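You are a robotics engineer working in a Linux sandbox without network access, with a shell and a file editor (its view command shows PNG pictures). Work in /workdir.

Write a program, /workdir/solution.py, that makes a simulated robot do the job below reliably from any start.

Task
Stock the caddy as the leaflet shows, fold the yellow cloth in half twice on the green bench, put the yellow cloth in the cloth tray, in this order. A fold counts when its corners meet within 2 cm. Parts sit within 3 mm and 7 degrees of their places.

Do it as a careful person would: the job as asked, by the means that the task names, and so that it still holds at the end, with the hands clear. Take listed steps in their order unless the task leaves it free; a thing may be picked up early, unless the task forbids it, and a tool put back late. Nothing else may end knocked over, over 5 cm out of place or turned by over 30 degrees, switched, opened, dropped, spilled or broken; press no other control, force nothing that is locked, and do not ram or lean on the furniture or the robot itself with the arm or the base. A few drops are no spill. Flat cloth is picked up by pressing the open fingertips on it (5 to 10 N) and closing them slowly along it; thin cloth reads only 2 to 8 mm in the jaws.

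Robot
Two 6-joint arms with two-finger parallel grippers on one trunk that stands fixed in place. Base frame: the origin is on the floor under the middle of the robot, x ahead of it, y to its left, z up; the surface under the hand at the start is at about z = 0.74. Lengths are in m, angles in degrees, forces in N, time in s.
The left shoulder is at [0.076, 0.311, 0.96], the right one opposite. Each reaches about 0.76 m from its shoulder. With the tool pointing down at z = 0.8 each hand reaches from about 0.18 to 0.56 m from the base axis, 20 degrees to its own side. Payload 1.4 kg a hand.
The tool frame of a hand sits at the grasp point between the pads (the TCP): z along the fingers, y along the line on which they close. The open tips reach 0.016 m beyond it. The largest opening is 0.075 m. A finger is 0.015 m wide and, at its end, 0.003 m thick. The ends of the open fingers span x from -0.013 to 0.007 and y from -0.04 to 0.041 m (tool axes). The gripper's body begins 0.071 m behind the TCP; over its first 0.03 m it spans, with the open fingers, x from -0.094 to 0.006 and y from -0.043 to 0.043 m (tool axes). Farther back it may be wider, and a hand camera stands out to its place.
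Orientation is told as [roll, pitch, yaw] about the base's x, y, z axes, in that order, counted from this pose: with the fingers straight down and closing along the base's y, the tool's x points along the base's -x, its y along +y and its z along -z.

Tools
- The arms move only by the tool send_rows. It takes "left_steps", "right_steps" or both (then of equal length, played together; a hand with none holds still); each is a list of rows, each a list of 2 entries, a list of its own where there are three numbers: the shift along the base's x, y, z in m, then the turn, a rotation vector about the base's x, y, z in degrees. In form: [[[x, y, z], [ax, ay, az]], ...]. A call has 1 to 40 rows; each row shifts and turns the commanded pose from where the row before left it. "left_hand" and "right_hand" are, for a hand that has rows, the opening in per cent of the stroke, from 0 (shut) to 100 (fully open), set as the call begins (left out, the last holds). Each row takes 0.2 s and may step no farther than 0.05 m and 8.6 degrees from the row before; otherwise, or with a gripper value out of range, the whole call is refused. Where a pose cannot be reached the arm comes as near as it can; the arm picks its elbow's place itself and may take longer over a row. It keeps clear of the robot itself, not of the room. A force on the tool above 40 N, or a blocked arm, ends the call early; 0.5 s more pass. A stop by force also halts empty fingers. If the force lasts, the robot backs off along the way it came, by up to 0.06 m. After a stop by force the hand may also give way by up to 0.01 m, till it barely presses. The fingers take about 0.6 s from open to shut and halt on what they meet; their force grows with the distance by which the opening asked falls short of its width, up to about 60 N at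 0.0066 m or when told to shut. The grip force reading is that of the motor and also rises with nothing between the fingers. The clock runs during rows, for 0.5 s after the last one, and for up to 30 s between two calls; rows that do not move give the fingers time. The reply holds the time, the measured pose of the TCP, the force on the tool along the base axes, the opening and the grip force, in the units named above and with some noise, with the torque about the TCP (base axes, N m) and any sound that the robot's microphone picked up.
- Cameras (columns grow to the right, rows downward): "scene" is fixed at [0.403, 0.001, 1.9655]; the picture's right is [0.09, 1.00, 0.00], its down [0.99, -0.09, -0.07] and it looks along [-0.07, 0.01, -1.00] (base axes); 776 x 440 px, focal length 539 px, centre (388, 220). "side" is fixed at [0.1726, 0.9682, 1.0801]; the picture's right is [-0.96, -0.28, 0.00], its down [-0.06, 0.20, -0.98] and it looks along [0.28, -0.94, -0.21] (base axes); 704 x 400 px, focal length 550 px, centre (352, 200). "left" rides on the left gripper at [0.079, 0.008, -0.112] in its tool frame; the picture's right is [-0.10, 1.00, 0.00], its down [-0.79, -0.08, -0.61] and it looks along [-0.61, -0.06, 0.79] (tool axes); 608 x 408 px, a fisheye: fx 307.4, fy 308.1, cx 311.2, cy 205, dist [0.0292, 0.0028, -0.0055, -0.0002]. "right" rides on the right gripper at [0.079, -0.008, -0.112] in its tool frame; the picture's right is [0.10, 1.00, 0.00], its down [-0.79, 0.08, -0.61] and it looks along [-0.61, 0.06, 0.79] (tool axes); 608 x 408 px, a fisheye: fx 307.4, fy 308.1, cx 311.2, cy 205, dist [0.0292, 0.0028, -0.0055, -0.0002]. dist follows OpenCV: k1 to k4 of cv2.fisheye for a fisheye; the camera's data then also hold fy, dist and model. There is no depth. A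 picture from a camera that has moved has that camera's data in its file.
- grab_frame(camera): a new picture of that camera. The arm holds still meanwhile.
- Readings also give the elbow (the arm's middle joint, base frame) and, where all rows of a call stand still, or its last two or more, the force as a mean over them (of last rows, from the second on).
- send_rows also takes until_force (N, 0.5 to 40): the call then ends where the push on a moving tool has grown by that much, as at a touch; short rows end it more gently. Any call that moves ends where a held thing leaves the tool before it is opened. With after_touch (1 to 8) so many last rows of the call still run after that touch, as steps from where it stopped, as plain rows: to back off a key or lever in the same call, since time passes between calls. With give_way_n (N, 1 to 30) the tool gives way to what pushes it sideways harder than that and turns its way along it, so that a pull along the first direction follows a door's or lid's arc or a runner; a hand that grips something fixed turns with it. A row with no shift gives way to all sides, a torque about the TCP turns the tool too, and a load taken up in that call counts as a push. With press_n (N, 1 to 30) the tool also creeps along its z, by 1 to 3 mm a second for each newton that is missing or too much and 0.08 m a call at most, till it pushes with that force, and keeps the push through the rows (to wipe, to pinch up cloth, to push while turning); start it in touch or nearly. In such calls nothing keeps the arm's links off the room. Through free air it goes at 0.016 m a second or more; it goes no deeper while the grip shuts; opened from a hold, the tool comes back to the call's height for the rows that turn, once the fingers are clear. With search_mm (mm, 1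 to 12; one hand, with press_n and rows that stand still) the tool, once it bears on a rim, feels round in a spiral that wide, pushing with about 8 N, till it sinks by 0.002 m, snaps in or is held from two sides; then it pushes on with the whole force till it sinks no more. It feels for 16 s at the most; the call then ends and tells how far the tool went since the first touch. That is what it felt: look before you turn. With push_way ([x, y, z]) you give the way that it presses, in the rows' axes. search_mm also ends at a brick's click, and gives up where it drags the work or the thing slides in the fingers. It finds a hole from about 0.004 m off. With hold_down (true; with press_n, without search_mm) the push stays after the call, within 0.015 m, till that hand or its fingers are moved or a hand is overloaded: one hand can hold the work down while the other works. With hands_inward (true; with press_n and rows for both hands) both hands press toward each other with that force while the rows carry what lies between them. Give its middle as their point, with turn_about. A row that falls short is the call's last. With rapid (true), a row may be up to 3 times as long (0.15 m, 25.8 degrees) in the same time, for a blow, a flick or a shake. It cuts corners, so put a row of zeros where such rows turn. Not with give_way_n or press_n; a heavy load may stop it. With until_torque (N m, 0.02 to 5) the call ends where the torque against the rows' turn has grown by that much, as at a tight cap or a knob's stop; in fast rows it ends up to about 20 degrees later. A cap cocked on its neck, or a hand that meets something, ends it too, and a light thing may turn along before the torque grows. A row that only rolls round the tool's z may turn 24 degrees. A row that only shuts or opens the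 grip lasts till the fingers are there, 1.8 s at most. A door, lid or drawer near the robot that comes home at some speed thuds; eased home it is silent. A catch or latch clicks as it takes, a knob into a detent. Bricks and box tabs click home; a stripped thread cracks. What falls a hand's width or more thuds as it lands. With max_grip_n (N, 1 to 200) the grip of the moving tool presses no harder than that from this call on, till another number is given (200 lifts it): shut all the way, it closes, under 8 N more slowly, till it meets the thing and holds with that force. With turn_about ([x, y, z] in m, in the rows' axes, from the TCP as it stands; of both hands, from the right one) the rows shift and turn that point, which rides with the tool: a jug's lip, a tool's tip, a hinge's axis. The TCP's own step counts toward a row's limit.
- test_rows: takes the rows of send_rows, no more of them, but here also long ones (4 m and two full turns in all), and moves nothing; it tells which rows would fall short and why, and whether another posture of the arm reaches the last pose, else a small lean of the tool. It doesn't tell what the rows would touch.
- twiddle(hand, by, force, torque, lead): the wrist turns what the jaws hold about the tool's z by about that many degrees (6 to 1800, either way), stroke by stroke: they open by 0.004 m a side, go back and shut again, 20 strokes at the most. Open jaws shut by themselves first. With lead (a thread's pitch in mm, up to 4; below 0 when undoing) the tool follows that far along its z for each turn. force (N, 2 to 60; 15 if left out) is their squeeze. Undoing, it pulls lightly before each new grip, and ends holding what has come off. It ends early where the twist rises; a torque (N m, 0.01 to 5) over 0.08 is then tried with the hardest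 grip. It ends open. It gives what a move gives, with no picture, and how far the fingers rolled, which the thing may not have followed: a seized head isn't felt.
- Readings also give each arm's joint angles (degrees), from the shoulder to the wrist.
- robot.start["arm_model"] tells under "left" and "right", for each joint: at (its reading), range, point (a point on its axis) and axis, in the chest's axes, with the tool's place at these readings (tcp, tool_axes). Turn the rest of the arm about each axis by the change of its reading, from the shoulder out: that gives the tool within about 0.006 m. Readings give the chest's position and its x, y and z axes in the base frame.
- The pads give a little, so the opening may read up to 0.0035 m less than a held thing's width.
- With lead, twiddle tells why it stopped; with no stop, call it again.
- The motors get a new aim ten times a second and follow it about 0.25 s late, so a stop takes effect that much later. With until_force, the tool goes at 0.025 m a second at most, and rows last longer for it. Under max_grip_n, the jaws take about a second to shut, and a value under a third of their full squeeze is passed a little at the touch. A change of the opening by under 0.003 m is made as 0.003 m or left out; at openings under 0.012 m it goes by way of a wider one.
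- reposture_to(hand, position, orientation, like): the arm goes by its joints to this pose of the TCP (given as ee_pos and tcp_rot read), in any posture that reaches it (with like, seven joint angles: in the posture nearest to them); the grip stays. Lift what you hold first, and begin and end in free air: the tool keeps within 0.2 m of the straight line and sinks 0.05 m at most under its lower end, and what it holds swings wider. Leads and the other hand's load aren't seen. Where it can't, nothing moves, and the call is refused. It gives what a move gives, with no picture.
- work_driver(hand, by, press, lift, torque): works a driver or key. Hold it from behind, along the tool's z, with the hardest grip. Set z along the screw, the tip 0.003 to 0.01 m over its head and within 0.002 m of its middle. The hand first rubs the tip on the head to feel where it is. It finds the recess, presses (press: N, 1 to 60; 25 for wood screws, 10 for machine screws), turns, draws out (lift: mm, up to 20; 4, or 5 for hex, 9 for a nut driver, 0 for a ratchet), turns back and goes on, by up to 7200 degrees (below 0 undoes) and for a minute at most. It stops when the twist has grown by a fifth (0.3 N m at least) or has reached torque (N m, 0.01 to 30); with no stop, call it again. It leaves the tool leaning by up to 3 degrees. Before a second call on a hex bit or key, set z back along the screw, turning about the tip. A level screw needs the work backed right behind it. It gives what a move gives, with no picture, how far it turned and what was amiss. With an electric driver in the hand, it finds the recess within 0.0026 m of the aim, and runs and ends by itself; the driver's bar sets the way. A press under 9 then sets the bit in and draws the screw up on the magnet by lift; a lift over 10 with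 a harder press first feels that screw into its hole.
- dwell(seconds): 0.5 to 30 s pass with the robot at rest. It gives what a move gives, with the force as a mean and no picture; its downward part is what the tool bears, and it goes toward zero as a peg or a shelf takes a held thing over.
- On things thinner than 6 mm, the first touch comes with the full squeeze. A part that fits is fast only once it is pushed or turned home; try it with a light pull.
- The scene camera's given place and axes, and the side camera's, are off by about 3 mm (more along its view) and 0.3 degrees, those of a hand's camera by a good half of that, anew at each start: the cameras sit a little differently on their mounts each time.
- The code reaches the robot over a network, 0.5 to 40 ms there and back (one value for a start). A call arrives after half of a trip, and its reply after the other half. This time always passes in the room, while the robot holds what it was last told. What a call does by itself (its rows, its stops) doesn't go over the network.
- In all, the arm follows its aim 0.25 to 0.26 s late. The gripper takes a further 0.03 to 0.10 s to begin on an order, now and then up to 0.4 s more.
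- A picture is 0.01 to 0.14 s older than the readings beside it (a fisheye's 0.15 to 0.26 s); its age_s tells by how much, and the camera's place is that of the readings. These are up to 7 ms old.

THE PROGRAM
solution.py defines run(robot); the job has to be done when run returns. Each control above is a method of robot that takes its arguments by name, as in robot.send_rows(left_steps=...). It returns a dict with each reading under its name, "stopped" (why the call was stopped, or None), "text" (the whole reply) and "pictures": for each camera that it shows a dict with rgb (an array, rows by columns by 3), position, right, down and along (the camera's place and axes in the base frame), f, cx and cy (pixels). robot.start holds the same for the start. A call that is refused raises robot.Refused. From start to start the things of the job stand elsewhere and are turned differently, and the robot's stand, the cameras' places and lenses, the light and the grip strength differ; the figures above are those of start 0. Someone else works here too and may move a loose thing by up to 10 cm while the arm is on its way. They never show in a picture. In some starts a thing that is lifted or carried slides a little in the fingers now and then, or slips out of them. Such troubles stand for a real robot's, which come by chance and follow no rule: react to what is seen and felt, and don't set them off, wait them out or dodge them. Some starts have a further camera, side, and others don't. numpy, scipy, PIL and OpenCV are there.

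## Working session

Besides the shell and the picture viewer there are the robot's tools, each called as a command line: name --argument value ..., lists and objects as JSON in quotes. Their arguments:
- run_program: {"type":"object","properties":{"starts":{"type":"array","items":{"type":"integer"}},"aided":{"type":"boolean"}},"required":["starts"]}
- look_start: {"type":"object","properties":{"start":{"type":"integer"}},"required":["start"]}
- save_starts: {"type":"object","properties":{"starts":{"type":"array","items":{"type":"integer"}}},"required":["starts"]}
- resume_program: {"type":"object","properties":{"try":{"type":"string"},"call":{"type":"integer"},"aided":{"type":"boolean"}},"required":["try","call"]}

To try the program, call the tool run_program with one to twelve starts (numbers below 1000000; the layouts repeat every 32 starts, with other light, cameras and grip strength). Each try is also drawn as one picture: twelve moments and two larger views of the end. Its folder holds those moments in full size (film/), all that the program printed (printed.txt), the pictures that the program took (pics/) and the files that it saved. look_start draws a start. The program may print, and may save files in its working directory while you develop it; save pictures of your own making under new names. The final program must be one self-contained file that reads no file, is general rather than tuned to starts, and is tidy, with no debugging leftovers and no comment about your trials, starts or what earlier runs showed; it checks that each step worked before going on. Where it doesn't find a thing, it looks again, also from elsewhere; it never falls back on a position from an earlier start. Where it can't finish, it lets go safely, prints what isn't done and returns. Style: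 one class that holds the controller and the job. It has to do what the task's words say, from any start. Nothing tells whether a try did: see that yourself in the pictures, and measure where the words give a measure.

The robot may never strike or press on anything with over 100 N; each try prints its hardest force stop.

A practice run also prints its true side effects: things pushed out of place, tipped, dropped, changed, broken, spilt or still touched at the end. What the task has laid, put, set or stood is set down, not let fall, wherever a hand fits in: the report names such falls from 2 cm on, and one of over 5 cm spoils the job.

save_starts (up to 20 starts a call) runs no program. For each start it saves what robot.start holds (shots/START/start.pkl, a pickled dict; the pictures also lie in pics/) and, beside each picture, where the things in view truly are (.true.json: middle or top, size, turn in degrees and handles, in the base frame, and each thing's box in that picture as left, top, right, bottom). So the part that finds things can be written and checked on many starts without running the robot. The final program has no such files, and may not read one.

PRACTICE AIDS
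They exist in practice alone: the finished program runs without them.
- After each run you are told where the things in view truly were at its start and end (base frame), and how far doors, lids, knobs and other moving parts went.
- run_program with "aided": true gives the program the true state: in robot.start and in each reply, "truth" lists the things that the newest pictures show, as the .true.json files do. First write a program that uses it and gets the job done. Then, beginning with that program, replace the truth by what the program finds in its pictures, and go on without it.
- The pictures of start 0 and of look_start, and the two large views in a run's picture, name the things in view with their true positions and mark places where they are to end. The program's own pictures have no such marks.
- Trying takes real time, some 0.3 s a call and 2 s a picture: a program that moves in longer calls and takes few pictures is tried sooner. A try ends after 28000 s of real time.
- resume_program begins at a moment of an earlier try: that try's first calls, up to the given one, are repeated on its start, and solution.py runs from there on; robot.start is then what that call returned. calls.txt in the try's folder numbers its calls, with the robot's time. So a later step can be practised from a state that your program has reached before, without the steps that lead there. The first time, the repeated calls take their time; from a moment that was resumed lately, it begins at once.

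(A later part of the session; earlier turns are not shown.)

```bash
cd /workdir/src; cat a_geometry.py
```

```text
"""Stock the caddy, fold the yellow cloth in half twice and lay it in the cloth tray.

The things are found by their colours and located by fitting their edges in the pictures.
One Kalman filter holds their places together with the errors of the arms and cameras, so
every picture also calibrates the arm that took it. Lengths are in m and angles in radians,
except in the tables of shapes, which are in mm.
"""
import itertools
from types import SimpleNamespace as Bag

import cv2
import numpy as np
from numpy.linalg import inv, norm
from scipy.spatial.transform import Rotation

MM = 0.001
DEG = np.pi / 180
TABLE = 0.74
UP = np.array([0.0, 0.0, 1.0])
HANDS = ("left", "right")


# ---------------------------------------------------------------- poses

def rot_x(angle):
    c, s = np.cos(angle), np.sin(angle)
    return np.array([[1, 0, 0], [0, c, -s], [0, s, c]])


def rot_y(angle):
    c, s = np.cos(angle), np.sin(angle)
    return np.array([[c, 0, s], [0, 1, 0], [-s, 0, c]])


def rot_z(angle):
    c, s = np.cos(angle), np.sin(angle)
    return np.array([[c, -s, 0], [s, c, 0], [0, 0, 1]])


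def turn(vector):
    return cv2.Rodrigues(np.asarray(vector, float))[0]


def turn_vector(matrix):
    return Rotation.from_matrix(matrix).as_rotvec()


def pose(position=(0, 0, 0), rotation=np.eye(3)):
    frame = np.eye(4)
    frame[:3, :3], frame[:3, 3] = rotation, position
    return frame


def apply(frame, points):
    return np.asarray(points) @ frame[:3, :3].T + frame[:3, 3]


def shifted(frame, shift):
    return pose(shift) @ frame


def nudge(twist):
    return pose(twist[:3], turn(twist[3:]))


def difference(start, end):
    """The twist, in the axes of start, that nudges start onto end."""
    step = inv(start) @ end
    return np.r_[step[:3, 3], turn_vector(step[:3, :3])]


def blend(start, end, share):
    return start @ nudge(share * difference(start, end))


def unit(vector):
    return vector / np.maximum(norm(vector, axis=-1, keepdims=True), 1e-9)


def bearing(vector):
    return np.arctan2(vector[1], vector[0])


def heading_vector(angle):
    return np.array([np.cos(angle), np.sin(angle), 0.0])


def wrap(angle, period=2 * np.pi):
    return (angle + period / 2) % period - period / 2


def lattice(*axes):
    return np.stack(np.meshgrid(*axes, indexing="ij"), -1).reshape(-1, len(axes))


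# ---------------------------------------------------------------- the arms

SHOULDER = {"left": np.array([0.06, 0.3, 0.96]), "right": np.array([0.06, -0.3, 0.96])}
SHOULDER_LINK, UPPER_ARM, FOREARM, WRIST_LINK = 0.02, 0.264, (0.245, 0.06), 0.0739
WRIST_TO_TCP = np.array([0.044, 0.0, 0.1663])
FINGERS_DOWN = np.diag([-1.0, 1.0, -1.0])
JOINT_LOW = np.array([-140, -80, -66, -84, -84, -114]) * DEG
JOINT_HIGH = np.array([140, 114, 82, 84, 84, 114]) * DEG
JOINT_LAG = np.array([0.25, 0.65, 0.45, 0.45, 0.35, 0.3]) * DEG
JOINT_STIFFNESS = np.array([80.0, 80.0, 80.0, 10.0, 10.0, 10.0])
STROKE = 0.075
FINGER_TIP = 0.016


def chain(hand, q):
    """The tool's pose, and each joint's axis and a point on it."""
    base = rot_z(q[0])
    pitch = base @ rot_y(q[1] + q[2] + q[3])
    shoulder = SHOULDER[hand] + SHOULDER_LINK * base[:, 0]
    elbow = shoulder + UPPER_ARM * (base @ rot_y(q[1]))[:, 2]
    knuckle = elbow + base @ rot_y(q[1] + q[2]) @ (FOREARM[0], 0, FOREARM[1])
    wrist = knuckle + WRIST_LINK * pitch[:, 0]
    rotation = pitch @ rot_z(q[4]) @ rot_x(q[5]) @ rot_y(np.pi / 2)
    axes = [UP, base[:, 1], base[:, 1], base[:, 1], pitch[:, 2], rotation[:, 2]]
    points = [SHOULDER[hand], shoulder, elbow, knuckle, wrist, wrist]
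    return pose(wrist + rotation @ WRIST_TO_TCP, rotation), np.array(axes), np.array(points)


def forward(hand, q):
    return chain(hand, q)[0]


def levers(hand, q, point):
    """How a point that rides with the tool moves with each joint, one row a joint."""
    tool, axes, points = chain(hand, q)
    return np.cross(axes, apply(tool, point) - points)


def inverse(hand, tool):
    """The joint angles for a pose; out of reach, those of a pose near it with a joint at its limit."""
    wrist = apply(tool, -WRIST_TO_TCP) - SHOULDER[hand]
    azimuth = bearing(wrist)
    r = rot_z(-azimuth) @ tool[:3, :3] @ rot_y(-np.pi / 2)
    pitch = np.arctan2(-r[2, 0], r[0, 0])
    out = norm(wrist[:2]) - SHOULDER_LINK - WRIST_LINK * np.cos(pitch)
    up = wrist[2] + WRIST_LINK * np.sin(pitch)
    fore, crook = np.hypot(*FOREARM), np.arctan2(*FOREARM)
    bend = np.arccos(np.clip((out ** 2 + up ** 2 - UPPER_ARM ** 2 - fore ** 2) / (2 * UPPER_ARM * fore), -1, 1))
    elbow = np.clip(bend - crook, JOINT_LOW[2], JOINT_HIGH[2])
    shoulder = np.arctan2(out, up) - np.arctan2(fore * np.sin(elbow + crook), UPPER_ARM + fore * np.cos(elbow + crook))
    return np.clip([azimuth, shoulder, elbow, wrap(pitch - shoulder - elbow), np.arcsin(np.clip(r[1, 0], -1, 1)),
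                    np.arctan2(-r[1, 2], r[1, 1])], JOINT_LOW, JOINT_HIGH)


def joint_margin(q):
    return min((q - JOINT_LOW).min(), (JOINT_HIGH - q).min())


def leaning(heading, tilt):
    """The tool's axes with the fingers leaning from straight down toward a heading."""
    return rot_z(heading) @ rot_y(-tilt) @ FINGERS_DOWN


def read_tool(reply, hand):
    angles = Rotation.from_euler("xyz", reply[hand + "_tcp_rot"], degrees=True)
    return pose(reply[hand + "_ee_pos"], angles.as_matrix() @ FINGERS_DOWN)


def row_between(start, end):
    return np.array([end[:3, 3] - start[:3, 3], turn_vector(end[:3, :3] @ start[:3, :3].T) / DEG])


def straight(hand, start, end, count=None):
    """Joint angles along the straight way between two poses."""
    count = count or int(norm(end[:3, 3] - start[:3, 3]) / 0.03) + 1
    return [inverse(hand, blend(start, end, k / count)) for k in range(1, count + 1)]


# The gripper in its tool frame, in mm: a finger as (z, back edge, thickness), the rest as boxes.
FINGER = np.array([[-66, -97, 25], [-55, -97, 25], [-45, -78, 23], [-30, -52, 17], [-10, -35, 9], [16, -13, 3]])
FINGER_FRONT = 7
HAND_BOXES = np.array([[[-97, -50, -108], [7, 50, -64]],
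                       [[-80, -36, -215], [-8, 36, -108]],
                       [[7, -19, -135], [91, 19, -100]]])
HAND_CAMERA = np.array([0.079, 0.0, -0.112])


def hand_distance(points, opening):
    """Distance from the gripper of points given in its tool frame."""
    points = points / MM
    x, y, z = points[..., 0], abs(points[..., 1]) - opening / MM / 2, points[..., 2]
    back, thickness = (np.interp(z, FINGER[:, 0], FINGER[:, k]) for k in (1, 2))
    gaps = [np.stack([np.maximum(0.75 * (back - x), x - FINGER_FRONT), np.maximum(-y, y - thickness),
                      np.maximum(FINGER[0, 0] - z, z - FINGER[-1, 0])], -1)]
    gaps += [np.maximum(low - points, points - high) for low, high in HAND_BOXES]
    gaps = np.array(gaps)
    return (norm(np.maximum(gaps, 0), axis=-1) + np.minimum(gaps.max(-1), 0)).min(0) * MM


def body_margin(hand, tool):
    """How far the hand's camera and fingers stay outside the zone round the robot's own body."""
    margins = []
    for point, keep_off in ((apply(tool, HAND_CAMERA), 0.0), (tool[:3, 3], -0.02)):
        margins += [max(point[0] - 0.195, point[2] - 0.935) - keep_off,
                    norm(point[:2] - SHOULDER[hand][:2]) - 0.115, norm(point[:2]) - 0.17]
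    return min(margins)


def hand_hulls(opening):
    """Corners of convex pieces that together cover the gripper, in its tool frame."""
    hulls = [lattice(*box.T) for box in HAND_BOXES]
    for side, k in itertools.product((-1, 1), range(len(FINGER) - 1)):
        hulls.append(np.array([[x, side * (opening / MM / 2 + y), z] for z, back, thickness in FINGER[k:k + 2]
                               for x in (back, FINGER_FRONT) for y in (0, thickness)]))
    return [hull * MM for hull in hulls]


def arm_hulls(hand, q, opening):
    """Corners of convex pieces that together cover an arm, in the base frame."""
    tool, _, joints = chain(hand, q)
    cube = lattice(*[(-0.04, 0.04)] * 3) @ rot_z(q[0]).T
    return ([apply(tool, hull) for hull in hand_hulls(opening)]
            + [np.r_[start + cube, end + cube] for start, end in zip(joints[1:4], joints[2:5])])


# ---------------------------------------------------------------- the things

def solid(profile, at=(0, 0), half=None, bore=None, marks=None):
    """An upright solid from its (radius, height) profile: round, or a box grown by the radius.

    marks lists the profile's corners that show as lines even where they are not on the outline.
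    """
    return Bag(profile=np.array(profile) * MM, at=np.array(at) * MM, marks=marks,
               half=None if half is None else np.array(half) * MM, bore=None if bore is None else bore * MM)


def distance(shape, points):
    """Roughly the signed distance of points from a shape, which is a list of solids."""
    nearest = np.full(points.shape[:-1], np.inf)
    for part in shape:
        x, y, z = points[..., 0] - part.at[0], points[..., 1] - part.at[1], points[..., 2]
        r = np.hypot(x, y) if part.half is None else np.maximum(abs(x) - part.half[0], abs(y) - part.half[1])
        side = r - np.interp(z, part.profile[:, 1], part.profile[:, 0])
        if part.bore is not None:
            side = np.maximum(side, part.bore - r)
        ends = np.maximum(part.profile[0, 1] - z, z - part.profile[-1, 1])
        nearest = np.minimum(nearest, np.maximum(side, ends))
    return nearest


def midpoints(start, end, step):
    count = max(1, round(norm(end - start) / step))
    return start + (np.arange(count)[:, None] + 0.5) / count * (end - start)


def loop(part, radius, height, step):
    """Points round a solid at one height, and the level directions that point out of it."""
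    if part.half is None:
        count = max(4, round(2 * np.pi * radius / step))
        angles = 2 * np.pi * np.arange(count) / count
        out = np.c_[np.cos(angles), np.sin(angles)]
        points = radius * out
    else:
        corners = np.array([[1, 1], [-1, 1], [-1, -1], [1, -1]]) * (part.half + radius)
        sides = [midpoints(corners[k - 1], corners[k], step) for k in range(4)]
        out = np.repeat([[1, 0], [0, 1], [-1, 0], [0, -1]], [len(side) for side in sides], 0)
        points = np.concatenate(sides)
    return np.c_[points + part.at, np.full(len(points), height)], np.c_[out, np.zeros(len(out))]


def skin(shape, step):
    """Evenly spread points on a shape's outside, and their normals."""
    points, normals = [], []
    for part in shape:
        inner = part.bore if part.bore is not None else 0.0 if part.half is None else -part.half.min()
        outline = np.r_[part.profile, [[inner, part.profile[-1, 1]]]]
        for start, end in zip(outline, outline[1:]):
            outward, upward = unit(end - start)[::-1] * (1, -1)
            for radius, height in midpoints(start, end, step):
                ring, out = loop(part, radius, height, step)
                points.append(ring)
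                normals.append(outward * out + upward * UP)
    points, normals = np.concatenate(points), np.concatenate(normals)
    bare = distance(shape, points + 0.5 * MM * normals) > 0
    return points[bare], normals[bare]


def edges(shape, eye, step):
    """Points on the creases, marks and outlines of a shape as seen from eye, and their directions."""
    points, directions = [], []

    def add_line(start, end):
        points.append(midpoints(start, end, step))
        directions.append(np.tile(unit(end - start), (len(points[-1]), 1)))

    for part in shape:
        low, high = part.profile[0, 1], part.profile[-1, 1]
        toward = eye[:2] - part.at
        slopes = np.diff(np.r_[[[0, low]], part.profile, [[0, high]]], axis=0)
        bores = [] if part.bore is None else [(part.bore, low), (part.bore, high)]
        for k, (radius, height) in enumerate([*part.profile, *bores]):
            ring, out = loop(part, radius, height, step)
            if part.marks is not None and k not in part.marks:
                before, after = (rise * (out[:, :2] @ toward - radius) - run * (eye[2] - height)
                                 for run, rise in slopes[k:k + 2])
                ring, out = ring[before * after < 0], out[before * after < 0]
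            points.append(ring)
            directions.append(np.cross(UP, out))
        for (r0, z0), (r1, z1) in zip(part.profile, part.profile[1:]):
            if part.half is not None:
                for sign in lattice((-1, 1), (-1, 1)):
                    add_line(np.r_[part.at + sign * (part.half + r0), z0], np.r_[part.at + sign * (part.half + r1), z1])
            elif z1 - z0 > MM:
                cosine = (r0 + (r1 - r0) * (eye[2] - z0) / (z1 - z0)) / max(norm(toward), 1e-9)
                for side in (-1, 1) if abs(cosine) < 1 else ():
                    out = heading_vector(bearing(toward) + side * np.arccos(cosine))
                    add_line(np.r_[part.at, z0] + r0 * out, np.r_[part.at, z1] + r1 * out)
    return np.concatenate(points), np.concatenate(directions)


def hidden(points, eye, bodies):
    """Which points lie behind any of the bodies, each a (kind, pose), as seen from eye."""
    rays = unit(eye - points)
    steps = np.r_[np.arange(1.2, 40, 1.2), np.arange(40, 200, 3)] * MM
    covered = np.zeros(len(points), bool)
    for kind, frame in bodies:
        offset = apply(frame, kind.middle) - points
        passing = norm(offset - rays * np.maximum((offset * rays).sum(1, keepdims=True), 0), axis=1)
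        near = np.flatnonzero((passing < kind.reach) & ~covered)
        probes = apply(inv(frame), points[near, None] + steps[:, None] * rays[near, None])
        covered[near] = (distance(kind.shape, probes.astype(np.float32)) < -0.25 * MM).any(1)
    return covered


def kind_of(shape, paint, step=5 * MM, **more):
    """A kind of thing. paint lists (colour, lowest, highest) bands of its surface, the telling one first."""
    points, normals = skin(shape, step)
    low, high = points.min(0), points.max(0)
    bands = [(colour, (points[:, 2] >= start * MM) & (points[:, 2] <= end * MM)) for colour, start, end in paint]
    return Bag(shape=shape, points=points, normals=normals, bands=bands, middle=(low + high) / 2,
               reach=norm(high - low) / 2 + step, height=high[2], round=shape[0].half is None,
               half=np.maximum(high, -low)[:2], **more)


FLOOR, RIM, WALL = 10.5, 33.5, 3
ITEMS = {
    "tissue pack": kind_of(
        [solid([(0, 0), (0, 70)], half=(9.9, 25.9))],
        [("blue", 0, 71)], socket=(60, 30), holds=(52, 60)),
    "dropper bottle": kind_of(
        [solid([(14.2, 0), (15.8, 2), (15.8, 25), (15.8, 50.5), (8.3, 63.5)], marks=(2, 3)),
         solid([(9.6, 63.5), (9.6, 77.5)], marks=(0,)), solid([(4.9, 77.5), (4.9, 95)], marks=())],
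        [("brown", 51, 63), ("brown", 0, 24), ("label", 26, 49), ("black", 64, 96)], socket=(0, 30), holds=(47,)),
    "air blower": kind_of(
        [solid([(18.5, 0), (21.3, 2.7), (21.3, 50.7), (18.7, 62.8), (7.8, 74.6)], marks=()),
         solid([(5.4, 74.6), (1.7, 115)], marks=(0,))],
        [("red", 0, 73)], socket=(-66, 30), holds=(49, 54)),
    "finger cot jar": kind_of(
        [solid([(18.8, 0), (18.8, 49)], marks=()), solid([(19.8, 49), (19.8, 60)])],
        [("orange", 50, 61), ("label", 0, 48)], socket=(60, -34.3), holds=(50,)),
    "swab tube": kind_of(
        [solid([(10.8, 0), (10.8, 63)], marks=()), solid([(11.8, 63), (11.8, 78)])],
        [("green", 64, 79), ("label", 38, 60)], step=4 * MM, socket=(0, -34.3), holds=(67,)),
    "inspection torch": kind_of(
        [solid([(8.7, 0), (8.7, 53.6)], marks=()), solid([(10.5, 53.6), (10.5, 70)])],
        [("purple", 0, 52), ("white", 69.5, 71)], step=4 * MM, socket=(-66, -34.3), holds=(58,)),
}
LEAFLET_STEPS = (("tissue pack", "dropper bottle", "air blower"), ("finger cot jar", "swab tube", "inspection torch"))
BORES = {"dropper bottle": 17.3, "air blower": 22.7, "finger cot jar": 20.2, "swab tube": 12.2, "inspection torch": 10.1}
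CADDY = kind_of(
    [solid([(0, 0), (0, FLOOR)], half=(97.8, 63.6)),
     solid([(WALL, FLOOR), (WALL, RIM)], ITEMS["tissue pack"].socket, half=(11.2, 27.2), bore=0),
     *(solid([(bore + WALL, FLOOR), (bore + WALL, RIM)], ITEMS[name].socket, bore=bore) for name, bore in BORES.items())],
    [("grey", 0, 40)], step=9 * MM)
TRAY = kind_of(
    [solid([(0, 0), (0, 4)], half=(104, 104), marks=()), solid([(5, 0), (5, 22)], half=(104, 104), bore=0)],
    [("white", 0, 30)], step=16 * MM)
KINDS = {"caddy": CADDY, "tray": TRAY, **ITEMS}
```

```bash
cd /workdir/src; cat b_vision.py
```

```text
# ---------------------------------------------------------------- pictures

# A tone is (log red/green, log blue/green, log brightness), each less that of the bench.
# A colour is a hue about the neutral tone in degrees, a range of saturation and one of brightness.
NEUTRAL = np.array([0.22, 0.11], np.float32)
COLOURS = {
    "grey": (None, 0, 0.1, -1.5, 1.3), "white": (None, 0, 0.11, 0.25, 1.5), "label": (None, 0, 0.11, -0.6, 0.6),
    "black": (None, 0, 0.2, -3, -0.8), "bench": (207, 0.18, 0.33, -0.8, 0.35), "green": (213, 0.42, 1.5, -1.2, 0.3),
    "yellow": (281, 0.42, 1.5, -1.0, 0.7), "orange": (317, 0.55, 1.7, -1.0, 0.6), "brown": (312, 0.17, 0.9, -1.8, -0.5),
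    "red": (346, 0.5, 1.7, -1.8, 0.1), "blue": (126, 0.35, 1.3, -1.5, 0.4), "purple": (77, 0.2, 0.9, -1.6, 0.1),
}


def likeness(tones, colour):
    """How well tones match a colour, from 0 to 1."""
    hue, palest, deepest, darkest, brightest = COLOURS[colour]
    red, blue, light = tones[..., 0] - NEUTRAL[0], tones[..., 1] - NEUTRAL[1], tones[..., 2]
    saturation = np.hypot(red, blue)
    miss = ((saturation - np.clip(saturation, palest, deepest)) / (0.03 + 0.07 * palest)) ** 2
    miss += ((light - np.clip(light, darkest, brightest)) / 0.15) ** 2
    if hue is not None:
        miss += (saturation * np.maximum(abs(wrap(np.arctan2(blue, red) - hue * DEG)) - 10 * DEG, 0) / 0.05) ** 2
    return np.exp(-miss / 2)


def camera_pose(picture):
    return pose(picture["position"], Rotation.from_matrix(
        np.array([picture["right"], picture["down"], picture["along"]]).T).as_matrix())


def view_of(picture, usual_tone):
    """A picture made ready for measuring. usual_tone stands in where little of the bench shows."""
    rgb = picture["rgb"].astype(np.float32)
    logs = np.log(cv2.GaussianBlur(rgb, (0, 0), 0.8) + 8)
    tones = np.dstack([logs[..., 0] - logs[..., 1], logs[..., 2] - logs[..., 1], logs.mean(2)])
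    bench = (tones[..., 0] < -0.1) & (tones[..., 0] > -0.42) & (tones[..., 1] < 0.02) & (tones[..., 2] > 3.5)
    tone = np.median(tones[bench], 0) if bench.sum() > 4000 else usual_tone
    tones -= tone
    weight, light = (cv2.blur(cv2.blur(layer.astype(np.float32), (61, 61)), (61, 61))
                     for layer in (bench, bench * tones[..., 2]))
    tones[..., 2] -= light / (weight + 0.01)
    return Bag(image=cv2.GaussianBlur(np.log(rgb + 20), (0, 0), 0.6), tones=tones, tone=tone,
               clear=np.ones(bench.shape, np.uint8), pose=camera_pose(picture),
               focal=np.array([picture["f"], picture.get("fy", picture["f"])]),
               centre=np.array([picture["cx"], picture["cy"]]),
               fisheye=np.array(picture["dist"]) if picture.get("model") == "fisheye" else None)


def pixels(view, points):
    """Where points, given in the camera's axes, show in its picture."""
    if view.fisheye is None:
        return points[..., :2] / np.maximum(points[..., 2:], 1e-3) * view.focal + view.centre
    aside = np.maximum(np.hypot(points[..., 0], points[..., 1]), 1e-9)
    angle = np.minimum(np.arctan2(aside, points[..., 2]), 1.5)
    bent = angle * np.polyval([*view.fisheye[::-1], 1], angle ** 2)
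    return points[..., :2] * (bent / aside)[..., None] * view.focal + view.centre


def project(view, points):
    return pixels(view, apply(inv(view.pose), points))


def sample(image, spots):
    """The image's values at pixel positions of any shape; zero outside it."""
    flat = spots.reshape(-1, 2).astype(np.float32)
    padded = np.resize(flat, (len(flat) // 1024 + 1, 1024, 2)) if len(flat) else np.zeros((1, 1024, 2), np.float32)
    values = cv2.remap(image, padded, None, cv2.INTER_LINEAR).reshape(-1, *image.shape[2:])
    return values[:len(flat)].reshape(spots.shape[:-1] + image.shape[2:])


def mask_out(view, hulls):
    """Marks the picture's rim and what lies behind convex pieces, given by their corners, as not clear."""
    for corners in hulls:
        points = (corners[:, None] + np.linspace(0, 1, 4)[:, None, None, None] * (corners - corners[:, None]))
        outline = cv2.convexHull(np.clip(project(view, points.reshape(-1, 3)), -4000, 4000).astype(np.int32))
        cv2.fillConvexPoly(view.clear, outline, 0)
    if view.fisheye is not None:
        view.clear &= cv2.circle(np.zeros_like(view.clear), tuple(int(c) for c in view.centre), 340, 1, -1)
    view.clear = cv2.erode(view.clear, np.ones((9, 9), np.uint8), borderValue=0)


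def colour_support(view, kind, points, normals, shifts=0, seen=True):
    """How well the colours agree with a kind whose skin lies at points, which may hold many placings."""
    spots = project(view, points) + shifts
    weights = np.maximum((unit(view.pose[:3, 3] - points) * normals).sum(-1) - 0.15, 0) * seen
    total = weights.sum(-1) + 1e-6
    weights = weights * sample(view.clear, spots)
    tones = sample(view.tones, spots)
    matches, shares = [], []
    for colour, band in kind.bands:
        area = weights[..., band].sum(-1)
        matches.append((weights[..., band] * likeness(tones[..., band, :], colour)).sum(-1) / (area + 1e-6))
        shares.append(np.minimum(area / total, 0.15) + 1e-6)
    logs = (np.log(np.array(matches) + 0.1) * shares).sum(0) / np.sum(shares, 0)
    return (np.exp(logs) - 0.1) * np.minimum(weights.sum(-1) / total / 0.3, 1)


def contrast(change):
    """The size of a change in the log image, counting colour more than brightness."""
    light = change.mean(-1, keepdims=True)
    return np.sqrt(light[..., 0] ** 2 + 3 * ((change - light) ** 2).sum(-1))


def firmness(slope):
    return slope ** 2 / (slope ** 2 + 0.04 ** 2)


def visible_edges(view, kind, frame, others):
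    """The visible edge points in the kind's frame, their pixels, their normals there, and the share in view."""
    eye = view.pose[:3, 3]
    step = 4 * norm(eye - apply(frame, kind.middle)) / view.focal[0]
    points, directions = edges(kind.shape, apply(inv(frame), eye), max(step, kind.reach / 25))
    own = ~hidden(apply(frame, points), eye, [(kind, frame)])
    points, directions = points[own], directions[own]
    spots = project(view, apply(frame, points))
    along = unit(project(view, apply(frame, points + 1e-4 * directions)) - spots)
    keep = sample(view.clear, spots) > 0
    keep[keep] = ~hidden(apply(frame, points[keep]), eye, others)
    return points[keep], spots[keep], along[keep, ::-1] * (-1, 1), keep.sum() / max(len(keep), 1)


def nearest_edges(offsets, slopes, expected, spread):
    """On each profile across an edge, the firm step nearest to where it is expected, and its weight."""
    peaks = (slopes[:, 1:-1] >= slopes[:, :-2]) & (slopes[:, 1:-1] > slopes[:, 2:])
    merit = peaks * firmness(slopes[:, 1:-1]) * np.exp(-0.5 * ((offsets[1:-1] - expected[:, None]) / spread) ** 2)
    row, best = np.arange(len(slopes)), merit.argmax(1)
    before, top, after = (slopes[row, best + k] for k in range(3))
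    fine = np.clip(0.25 * (before - after) / np.minimum(before - 2 * top + after, -1e-9), -0.25, 0.25)
    return offsets[best + 1] + fine, merit[row, best]


def best_shift(view, kind, frame, spots, normals, radius):
    """The shift in the picture, within a radius, at which a kind's edges and colours agree best."""
    span = np.arange(-radius, radius + 0.1, max(1.0, radius / 24))
    shifts = lattice(span, span)
    shifts = shifts[norm(shifts, axis=1) <= radius, None]
    few = slice(None, None, len(spots) // 150 + 1)
    at, across = spots[few] + shifts, normals[few]
    support = firmness(contrast(sample(view.image, at + across) - sample(view.image, at - across)) / 2)
    merit = (support * sample(view.clear, at)).mean(1) * (1 - 0.2 * (norm(shifts[:, 0], axis=1) / radius) ** 2)
    likely = np.argsort(-merit)[:150]
    colours = colour_support(view, kind, apply(frame, kind.points), kind.normals @ frame[:3, :3].T, shifts[likely])
    return shifts[likely[np.argmax(merit[likely] * (0.3 + colours))], 0]


def register(view, kind, frame, covariance, others):
    """Fits a kind's edges to the picture, starting from a pose with the covariance of its twist.

    Gives None if too little of it would show; else the twist found, its covariance, the share
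    of the thing that is in view, and how well its edges and colours agree with the picture.
    """
    twist, information, offsets = np.zeros(6), inv(covariance), np.arange(-7, 7.1, 0.5)
    for stage, spread in enumerate((None, 2.5, 1.6, 1.0)):
        placed = frame @ nudge(twist)
        points, spots, normals, share = visible_edges(view, kind, placed, others)
        if len(points) < 10 or share < 0.15:
            return None
        moved = [project(view, apply(frame @ nudge(twist + step), points)) for step in 1e-5 * np.eye(6)]
        jacobian = np.stack([((there - spots) * normals).sum(1) / 1e-5 for there in moved], 1)
        if stage == 0:
            radius = 3.5 * np.sqrt(np.percentile(((jacobian @ covariance) * jacobian).sum(1), 80))
            if radius > 3:
                shift = best_shift(view, kind, placed, spots, normals, min(radius, 60))
                weighted = jacobian.T / len(points)
                twist = np.linalg.solve(information + weighted @ jacobian, weighted @ (normals @ shift))
            continue
        line = spots[:, None] + np.arange(-7.5, 7.6, 0.5)[:, None] * normals[:, None]
        beside = normals[:, None, ::-1] * (-1, 1)
        profile = sum(sample(view.image, line + k * beside) for k in (-1.5, 0, 1.5)) / 3
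        slopes, start = contrast(profile[:, 2:] - profile[:, :-2]), twist
        for _ in range(3):
            found, weights = nearest_edges(offsets, slopes, jacobian @ (twist - start), spread)
            weighted = jacobian.T * weights
            posterior = inv(information + weighted @ jacobian)
            twist = posterior @ weighted @ (found + jacobian @ start)
    placed = frame @ nudge(twist)
    points = apply(placed, kind.points)
    colours = colour_support(view, kind, points, kind.normals @ placed[:3, :3].T,
                             seen=~hidden(points, view.pose[:3, 3], others))
    return Bag(twist=twist, covariance=posterior, pose=placed, share=share, edges=weights.mean(), colours=float(colours),
               surprise=np.sqrt(twist @ information @ twist))


def convincing(fit):
    return fit is not None and fit.edges > 0.42 and fit.colours > 0.3


def resting(kind, lying):
    """A kind's poses on the bench about the vertical through its middle: upright, or on its side."""
    if not lying:
        yaws = [0] if kind.round else np.arange(0, 90 if kind is TRAY else 180, 7.5) * DEG
        return [pose(TABLE * UP, rot_z(yaw)) for yaw in yaws]
    return [pose((TABLE + kind.half[0]) * UP, rot_z(yaw) @ rot_y(np.pi / 2)) @ pose(-kind.middle[2] * UP)
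            for yaw in np.arange(0, 360, 12) * DEG]


def resting_doubt(frame, shift, yaw, tipping=0.2 * DEG):
    """The covariance of the twist of a thing that rests on the bench, but only roughly at this pose."""
    axes = np.kron(np.eye(2), frame[:3, :3])
    return axes.T @ np.diag(np.square([shift, shift, 0.08 * tipping, tipping, tipping, yaw])) @ axes


def on_bench(view, points):
    """The share of the clear ones among points, along their last axis but one, that show bench or cloth."""
    spots = project(view, points)
    clear, tones = sample(view.clear, spots), sample(view.tones, spots)
    return (clear * np.maximum(likeness(tones, "bench"), likeness(tones, "yellow"))).sum(-1) / (clear.sum(-1) + 1)


def detect(view, kind, places, others, lying=False):
    """The best convincing fit of a kind that rests on the bench near any of the places, or None."""
    large = kind in (CADDY, TRAY)
    offsets = np.c_[places, np.zeros(len(places))]
    radius = kind.reach if lying else norm(kind.half) if not kind.round else kind.half[0]
    ring = np.array([heading_vector(angle) for angle in np.arange(0, 360, 18) * DEG])
    surround = np.minimum(on_bench(view, offsets[:, None] + (radius + 10 * MM) * ring + TABLE * UP) / 0.55, 1)
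    core = offsets[:, None] + 0.6 * kind.half.min() * ring[::4] + TABLE * UP
    core = core + UP * (kind.half[0] if lying else kind.middle[2] * np.linspace(0.5, 1.8, 5)[:, None])
    promising = (surround > 0.5) & (on_bench(view, core) < (0.3 if large else 0.7))
    offsets, surround = offsets[promising], surround[promising]
    few = np.random.default_rng(0).permutation(len(kind.points))[:50 if large else 140]
    sketch = Bag(bands=[(colour, band[few]) for colour, band in kind.bands])
    frames, merits, fits = resting(kind, lying), [], []
    for frame in frames:
        merits.append(surround * colour_support(view, sketch, apply(frame, kind.points[few]) + offsets[:, None],
                                                kind.normals[few] @ frame[:3, :3].T))
        if not lying and not kind.round:
            margin = apply(frame, loop(kind.shape[0], 12 * MM, 0, kind.reach / 3)[0])
            merits[-1] *= 0.5 + 0.5 * on_bench(view, margin + offsets[:, None])
    merits = np.array(merits)
    for _ in range(6):
        if merits.size == 0 or merits.max() < 0.2:
            break
        which, where = np.unravel_index(merits.argmax(), merits.shape)
        merits[:, norm(offsets - offsets[where], axis=1) < 0.3 * kind.reach] = 0
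        for flip in (0, np.pi) if kind is CADDY else (0,):
            frame = shifted(frames[which], offsets[where]) @ pose(rotation=rot_z(flip))
            yaw = 0.01 * DEG if kind.round and not lying else 6 * DEG
            fit = register(view, kind, frame, resting_doubt(frame, 4 * MM, yaw), others)
            if convincing(fit) and fit.share > 0.4 and not overlaps(kind, fit.pose, others):
                fits.append(fit)
    return max(fits, key=lambda fit: fit.edges * np.sqrt(fit.colours), default=None)


def overlaps(kind, frame, others):
    middle = apply(frame, kind.middle)
    return any((abs(apply(inv(there), middle)[:2]) < other.half + 0.4 * kind.half.min()).all()
               and abs(apply(inv(there), middle)[2]) < other.height + 0.04 for other, there in others)


def table_map(view, layer, height=TABLE, cell=4 * MM):
    """A layer of the picture laid out on a level plane, and the place of each of its cells."""
    xs, ys = np.arange(0.1, 1.1, cell), np.arange(-0.85, 0.85, cell)
    places = lattice(xs, ys, [height]).reshape(len(xs), len(ys), 3)
    return sample(layer.astype(np.float32), project(view, places)), places


def largest_patch(mask):
    count, labels, stats, _ = cv2.connectedComponentsWithStats(mask.astype(np.uint8))
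    return labels == 1 + stats[1:, cv2.CC_STAT_AREA].argmax() if count > 1 else np.zeros(mask.shape, bool)


def find_leaflet(view, others):
    """The four corners of the leaflet that leans back behind the work, foot first, or None."""
    paper, places = table_map(view, likeness(view.tones, "white") * view.clear)
    bench = largest_patch(table_map(view, likeness(view.tones, "bench"))[0] > 0.5).astype(np.uint8)
    cv2.fillConvexPoly(bench, cv2.convexHull(cv2.findNonZero(bench)), 1)
    paper = (paper > 0.3) & (places[..., 0] > 0.56) & (bench > 0)
    for kind, frame in others:
        paper &= (abs(apply(inv(frame), places)[..., :2]) > kind.half + 0.012).any(-1)
    paper = largest_patch(cv2.morphologyEx(paper.astype(np.uint8), cv2.MORPH_CLOSE, np.ones((5, 5), np.uint8)))
    if paper.sum() < 300:
        return None
    hull = cv2.approxPolyDP(cv2.convexHull(places[paper][:, :2].astype(np.float32)), 0.008, True)[:, 0]
    sides = [(a, b) for a, b in zip(hull, np.roll(hull, -1, 0)) if a[1] - b[1] > abs(a[0] - b[0])]
    if not sides:
        return None
    foot = np.c_[np.array(max(sides, key=lambda side: side[0][1] - side[1][1])), [TABLE] * 2]
    return np.r_[foot, foot + 0.125 * np.cross(UP, unit(foot[1] - foot[0])) + 0.265 * UP]
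```

```bash
cd /workdir/src; cat c_core.py
```

```text
# ---------------------------------------------------------------- the job

# Standard deviations of an arm's errors: joint offsets, play, sag for each m of lever,
# what wanders with the posture, and the twist of the camera on its mount.
ARM_DOUBT = np.array([[1.6 * DEG] * 6, [0.15 * DEG] * 5 + [0.4 * DEG], [0.01 * DEG] + [2.5 * DEG] * 2 + [6 * DEG] * 3,
                      [0.2 * DEG] * 6, [1.5 * MM] * 3 + [0.2 * DEG] * 3])
USUAL_PLAY = np.array([0.25, 0.1, 0.15, 0.15, 0.2, 0.3]) * DEG
SCENE_DOUBT = np.array([3 * MM, 3 * MM, 6 * MM] + [0.3 * DEG] * 3)
HAND_WEIGHT_AT = np.array([-0.035, 0.0, -0.1])
STILL = [[0.0] * 3] * 2
GRIP_FORCE = 25


class Job:
    """Moves the arms, keeps track of the things, and does the steps of the job.

    A step that goes wrong raises RuntimeError; the loop round it looks again and tries anew.
    """

    def __init__(self, robot):
        self.robot = robot
        sizes = {"scene": 6, **dict.fromkeys(HANDS, ARM_DOUBT.size), **dict.fromkeys(KINDS, 6)}
        ends = np.cumsum(list(sizes.values()))
        self.slot = {name: slice(end - size, end) for (name, size), end in zip(sizes.items(), ends)}
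        self.errors = np.zeros(ends[-1])
        self.doubt = np.diag(np.r_[SCENE_DOUBT, ARM_DOUBT.ravel(), ARM_DOUBT.ravel(), np.zeros(6 * len(KINDS))] ** 2)
        pictures = robot.start["pictures"]
        self.scene_pose = camera_pose(pictures["scene"])
        self.tone = dict.fromkeys(("scene", *HANDS), np.array([-0.2, -0.18, 4.6], np.float32))
        self.arms, self.things, self.leaflet, self.view = {}, {}, None, None
        for hand in HANDS:
            tool = read_tool(robot.start, hand)
            q = inverse(hand, tool)
            self.arms[hand] = Bag(q=q, aim=tool, way=np.zeros(6), slack=np.zeros(6), opening=STROKE,
                                  mount=inv(tool) @ camera_pose(pictures[hand]))
            self.errors[self.slot[hand]].reshape(5, 6)[1] = USUAL_PLAY
            self.note_joints(hand, q)

    # ---- where things are

    def link_error(self, hand, errors, slack, lever):
        offset, play, sag, wander, _ = errors[self.slot[hand]].reshape(5, 6)
        return offset - play * slack + sag * lever + wander

    def joints(self, hand, errors=None):
        """The true joint angles of an arm."""
        arm = self.arms[hand]
        return arm.q + self.link_error(hand, self.errors if errors is None else errors, arm.slack, arm.lever)

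    def frame(self, name, errors=None):
        """The true pose of a hand's tool or of a thing; None is the base."""
        errors = self.errors if errors is None else errors
        if name is None:
            return np.eye(4)
        if name in HANDS:
            return forward(name, self.joints(name, errors))
        thing = self.things[name]
        return self.frame(thing.parent, errors) @ thing.local @ nudge(errors[self.slot[name]])

    def eye(self, camera, errors=None):
        errors = self.errors if errors is None else errors
        mounted = self.scene_pose if camera == "scene" else self.frame(camera, errors) @ self.arms[camera].mount
        return mounted @ nudge(errors[self.slot[camera]][-6:])

    def sensitivity(self, function, *names):
        """How the pose that function makes of the errors twists with each one that bears on the names."""
        columns, names = set(), list(names)
        for name in filter(None, names):
            columns.update(range(len(self.errors))[self.slot[name]])
            names += [self.things[name].parent] if name in self.things else []
        now, matrix = function(self.errors), np.zeros((6, len(self.errors)))
        for column in columns:
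            step = inv(now) @ function(self.errors + 1e-6 * (np.arange(len(self.errors)) == column))
            matrix[:, column] = step[[0, 1, 2, 2, 0, 1], [3, 3, 3, 1, 2, 0]] / 1e-6
        return matrix

    def enter(self, name, parent, frame, doubt):
        """Starts afresh on a thing that is at about this pose."""
        slot = self.slot[name]
        self.things[name] = Bag(parent=parent, local=inv(self.frame(parent)) @ frame)
        self.errors[slot] = self.doubt[slot] = self.doubt[:, slot] = 0
        self.doubt[slot, slot] = doubt

    def attach(self, name, parent):
        """From now on the thing rides with a hand or the caddy, or with None stands on the bench."""
        def local(errors):
            return inv(self.frame(parent, errors)) @ self.frame(name, errors)

        change = np.eye(len(self.errors))
        change[self.slot[name]] = self.sensitivity(local, name, parent)
        self.things[name] = Bag(parent=parent, local=local(self.errors))
        self.errors[self.slot[name]] = 0
        self.doubt = change @ self.doubt @ change.T

    def loosen(self, name, doubt):
        self.doubt[self.slot[name], self.slot[name]] += doubt

    def bodies(self, *but):
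        return [(KINDS[name], self.frame(name)) for name in self.things if name not in but]

    def children(self, parent):
        return [name for name, thing in self.things.items() if thing.parent == parent]

    # ---- looking

    def measure(self, camera, name, extra=None):
        """Fits a thing to the newest picture and, if that convinces, learns from it.

        extra is further doubt about the thing's pose, which is kept only if the fit convinces.
        """
        def relative(errors):
            return inv(self.eye(camera, errors)) @ self.frame(name, errors)

        kind, view, frame = KINDS[name], self.view, self.frame(name)
        view.pose = self.eye(camera)
        middle = project(view, apply(frame, kind.middle))
        if norm(middle - view.centre) > 420:
            return None
        extra = np.zeros((6, 6)) if extra is None else extra
        matrix = self.sensitivity(relative, camera, name)
        sight = apply(inv(frame), view.pose[:3, 3]) - kind.middle
        blur = 0.3 * norm(sight) / view.focal[0]
        flaw = np.diag([blur ** 2] * 3 + [(blur / kind.reach) ** 2] * 3)
        flaw[:3, :3] += np.outer(sight, sight) * (blur / kind.reach) ** 2 * 4
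        prior = matrix @ self.doubt @ matrix.T + extra + flaw
        fit = register(view, kind, frame, prior, self.bodies(name))
        if convincing(fit) and fit.surprise < 6:
            self.loosen(name, extra)
            gain = self.doubt @ matrix.T @ inv(prior)
            linear = relative(self.errors) @ nudge(fit.twist)
            self.errors += gain @ fit.twist
            self.errors += gain @ (difference(relative(self.errors), linear) - flaw @ inv(prior) @ fit.twist)
            self.doubt -= gain @ (prior - fit.covariance) @ gain.T
            self.doubt = (self.doubt + self.doubt.T) / 2
            view.seen[name], view.pose = fit, self.eye(camera)
        return fit

    def look(self, camera):
        """Takes a picture and measures the known things in it. Gives the names of those seen."""
        picture = self.robot.grab_frame(camera=camera)["pictures"][camera]
        if camera in HANDS:
            self.note_joints(camera, inverse(camera, camera_pose(picture) @ inv(self.arms[camera].mount)))
        view = self.view = view_of(picture, self.tone[camera])
        self.tone[camera], view.pose, view.seen, view.camera = view.tone, self.eye(camera), {}, camera
        hulls = [] if self.leaflet is None else [self.leaflet]
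        for hand, arm in self.arms.items():
            if hand == camera:
                own = hand_hulls(arm.gap)
                hulls += [apply(self.frame(hand), hull) for hull in own[:1] + own[len(HAND_BOXES):]]
            else:
                hulls += arm_hulls(hand, self.joints(hand), arm.gap)
        mask_out(view, hulls)
        for name in KINDS:
            if name in self.things and self.things[name].parent in HANDS:
                self.measure_held(camera, name)
            elif name in self.things:
                self.measure(camera, name, resting_doubt(self.frame(name), 0.25 * MM, 0.1 * DEG, tipping=0))
        return set(view.seen)

    def measure_held(self, camera, name):
        """Measures a thing in the fingers, allowing for ever larger slides until a fit convinces."""
        if camera != self.things[name].parent:
            return
        closing = self.frame(name)[:3, :3].T @ self.frame(camera)[:3, 1]
        grip = apply(inv(self.frame(name)), self.frame(camera)[:3, 3])
        pivoting = np.r_[np.cross(grip, closing), closing]
        for slide, swing in ((0.5 * MM, 0.7 * DEG), (4 * MM, 4 * DEG), (8 * MM, 10 * DEG)):
            extra = np.diag(np.square([0.3 * slide] * 2 + [slide] + [0.2 * swing] * 3))
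            self.measure(camera, name, extra + np.outer(pivoting, pivoting) * swing ** 2)
            if name in self.view.seen:
                return

    def find(self, name, near=None, lying=False):
        """Searches the newest picture for a thing on the bench, everywhere or round a place."""
        step = (8 if name in ("caddy", "tray") else 5) * MM
        if near is not None:
            places = near[:2] + lattice(*[np.arange(-0.14, 0.14, step)] * 2)
        else:
            places = lattice(np.arange(0.18, 0.82, step), np.arange(-0.78 if name == "tray" else -0.2, 0.75, step))
        fit = detect(self.view, KINDS[name], places, self.bodies(name, *self.children(name)), lying)
        if fit is not None:
            yaw = 0 if KINDS[name].round and not lying else 5 * DEG
            self.enter(name, None, fit.pose, resting_doubt(fit.pose, 10 * MM, yaw))
            self.measure(self.view.camera, name)
        return fit is not None

    # ---- moving

    def note_joints(self, hand, q, turned_at=None):
        """Takes in a new reading of the motors; turned_at is where each one last set out in its present way."""
        arm, wander = self.arms[hand], self.slot[hand].start + 18 + np.arange(6)
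        play = np.maximum(self.errors[self.slot[hand]][6:12], 0.1 * DEG)
        since, slack = turned_at or (arm.q, arm.slack)
        kept = np.exp(-norm(q - arm.q) / (30 * DEG))
        self.errors[wander] *= kept
        self.doubt[wander] *= kept
        self.doubt[:, wander] *= kept
        self.doubt[wander, wander] += (1 - kept ** 2) * ARM_DOUBT[3] ** 2 + (0.05 * DEG) ** 2
        arm.q, arm.slack = q, np.clip(slack + (q - since) / play, -1, 1)
        arm.lever = -levers(hand, q, HAND_WEIGHT_AT)[:, 2]
        arm.gap = getattr(arm, "gap", STROKE)

    def note_reply(self, reply, turned_at=None):
        for hand, arm in self.arms.items():
            self.note_joints(hand, inverse(hand, read_tool(reply, hand)), (turned_at or {}).get(hand))
            arm.gap, arm.force = reply[hand + "_finger_gap"], np.array(reply[hand + "_ft_force"])

    def take_aim(self, hand):
        """Makes the commanded pose, which is unknown at first and after a stop, the present one."""
        arm = self.arms[hand]
        arm.aim = forward(hand, arm.q)
        angles = Rotation.from_matrix(arm.aim[:3, :3] @ FINGERS_DOWN).as_euler("xyz", degrees=True)
        try:
            self.note_reply(self.robot.reposture_to(hand=hand, position=arm.aim[:3, 3].tolist(), orientation=angles.tolist()))
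        except self.robot.Refused:
            pass

    def send(self, rows, turned_at=None, **options):
        """Plays rows, given for each hand. A call that ends early is a setback."""
        for first in range(0, len(next(iter(rows.values()))), 40):
            reply = self.robot.send_rows(**{hand + "_steps": steps[first:first + 40] for hand, steps in rows.items()},
                                         **options)
            trouble = reply["stopped"] or next((line for line in reply["text"].split("\n") if "out of reach" in line), None)
            if trouble:
                self.note_reply(reply)
                for hand in rows:
                    self.take_aim(hand)
                raise RuntimeError(trouble)
        self.note_reply(reply, turned_at)

    def follow(self, paths, pace=0.04, push=None, settle=1):
        """Moves the hands together through equally many true joint angles, by at most pace in a row.

        The commands lead the joints by their friction and play. push is a force, and the point
        in the tool's frame where it acts, that the hands are to bear on something at the end.
        """
        aims, turned_at = {}, {}
        for hand, path in paths.items():
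            arm, before = self.arms[hand], self.joints(hand)
            since, slack, aims[hand] = arm.q.copy(), arm.slack.copy(), [arm.aim]
            for q in path:
                way = np.clip(arm.way + (q - before) / (0.08 * DEG), -1, 1)
                motors = q - self.link_error(hand, self.errors, way, -levers(hand, q, HAND_WEIGHT_AT)[:, 2])
                turning = (way * arm.way < 0) & (q is not path[0])
                since[turning], slack[turning] = (before - q + motors)[turning], arm.way[turning]
                arm.way, before = way, q
                lead = JOINT_LAG * way
                if push is not None and q is path[-1]:
                    lead = lead + levers(hand, q, push[1]) @ push[0] / JOINT_STIFFNESS
                aims[hand].append(forward(hand, motors + lead))
            arm.aim, turned_at[hand] = aims[hand][-1], (since, slack)
        rows = {hand: [] for hand in paths}
        for k in range(len(next(iter(paths.values())))):
            steps = {hand: row_between(aims[hand][k], aims[hand][k + 1]) for hand in paths}
            count = int(max(max(norm(shift) / pace, norm(spin) / 8) for shift, spin in steps.values())) + 1
            for hand, step in steps.items():
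                rows[hand] += [(step / count).tolist()] * count
        self.send({hand: steps + [STILL] * settle for hand, steps in rows.items()}, turned_at)

    def move(self, goals, **options):
        """Moves the hands straight to true poses."""
        count = int(max(norm(goal[:3, 3] - self.frame(hand)[:3, 3]) for hand, goal in goals.items()) / 0.03) + 1
        self.follow({hand: straight(hand, self.frame(hand), goal, count) for hand, goal in goals.items()}, **options)

    def grip(self, openings, force=200, rows=2):
        for hand, opening in openings.items():
            self.arms[hand].opening = min(opening, STROKE)
        self.send({hand: [STILL] * rows for hand in openings}, max_grip_n=force,
                  **{hand + "_hand": 100 * self.arms[hand].opening / STROKE for hand in openings})

    def obstacles(self, *but):
        """Points on everything that stands on the bench."""
        points = [apply(self.frame(name), KINDS[name].points) for name, thing in self.things.items()
                  if name not in but and thing.parent not in HANDS]
        if self.leaflet is not None:
            points += [midpoints(low, high, 0.02) for low, high in
                       zip(np.linspace(*self.leaflet[:2], 22), np.linspace(*self.leaflet[2:], 22))]
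        return np.concatenate(points + [np.zeros((1, 3))])

    def room(self, hand, tool, obstacles):
        """The clearance of a hand, and of what it carries, at a pose."""
        near = obstacles[norm(obstacles - tool[:3, 3], axis=1) < 0.22]
        gaps = [hand_distance(apply(inv(tool), near), self.arms[hand].gap).min(initial=1)]
        for name in self.children(hand):
            carried = tool @ inv(self.frame(hand)) @ self.frame(name)
            gaps.append(distance(KINDS[name].shape, apply(inv(carried), near)).min(initial=1))
        return min(gaps)

    def way_to(self, hand, goal):
        """Joint angles up from here, across as low as is clear of the things, and down to the goal."""
        start, obstacles, best = self.frame(hand), self.obstacles(), None
        for height in np.arange(min(start[2, 3], goal[2, 3]), 1.06, 0.02):
            ends = [shifted(end, max(height - end[2, 3], 0) * UP) for end in (start, goal)]
            first, last = (inverse(hand, end) for end in ends)
            across = np.linspace(first, last, int(abs(last - first).max() / (5 * DEG)) + 2)
            tools = [forward(hand, q) for q in across]
            spare = min(min(self.room(hand, tool, obstacles) - 0.022, body_margin(hand, tool) + 0.005) for tool in tools)
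            if best is None or spare > best[0]:
                rise = straight(hand, start, ends[0]) if height > start[2, 3] else []
                descent = straight(hand, ends[1], goal) if height > goal[2, 3] else []
                best = spare, rise + list(across[1:]) + descent
            if spare > 0:
                break
        return best[1]

    def travel(self, goals):
        """Takes the hands to true poses over everything that stands in between."""
        paths = {hand: self.way_to(hand, goal) for hand, goal in goals.items()}
        count = max(len(path) for path in paths.values())
        self.follow({hand: path + [path[-1].copy() for _ in range(count - len(path))] for hand, path in paths.items()})

    def park(self, *hands):
        """Draws the hands back beside the shoulders, out of the scene camera's way."""
        headings = {"left": 80 * DEG, "right": -80 * DEG}
        self.travel({hand: pose(SHOULDER[hand] + 0.27 * heading_vector(headings[hand]) + 0.04 * UP,
                                leaning(headings[hand], 15 * DEG)) for hand in hands})

    def peer(self, hand, place, side=0.0):
        """Looks at a place on the bench from above, with the fingers beyond it and out of the way."""
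        toward = place - SHOULDER[hand]
        heading = bearing(toward) + side
        reach = np.clip(norm(toward[:2]) + 0.06, 0.3, 0.55)
        position = SHOULDER[hand] + reach * heading_vector(heading) - 0.02 * UP
        self.travel({hand: pose(position, leaning(heading, np.interp(reach, (0.4, 0.55), (10, 35)) * DEG))})
        return self.look(hand)
```

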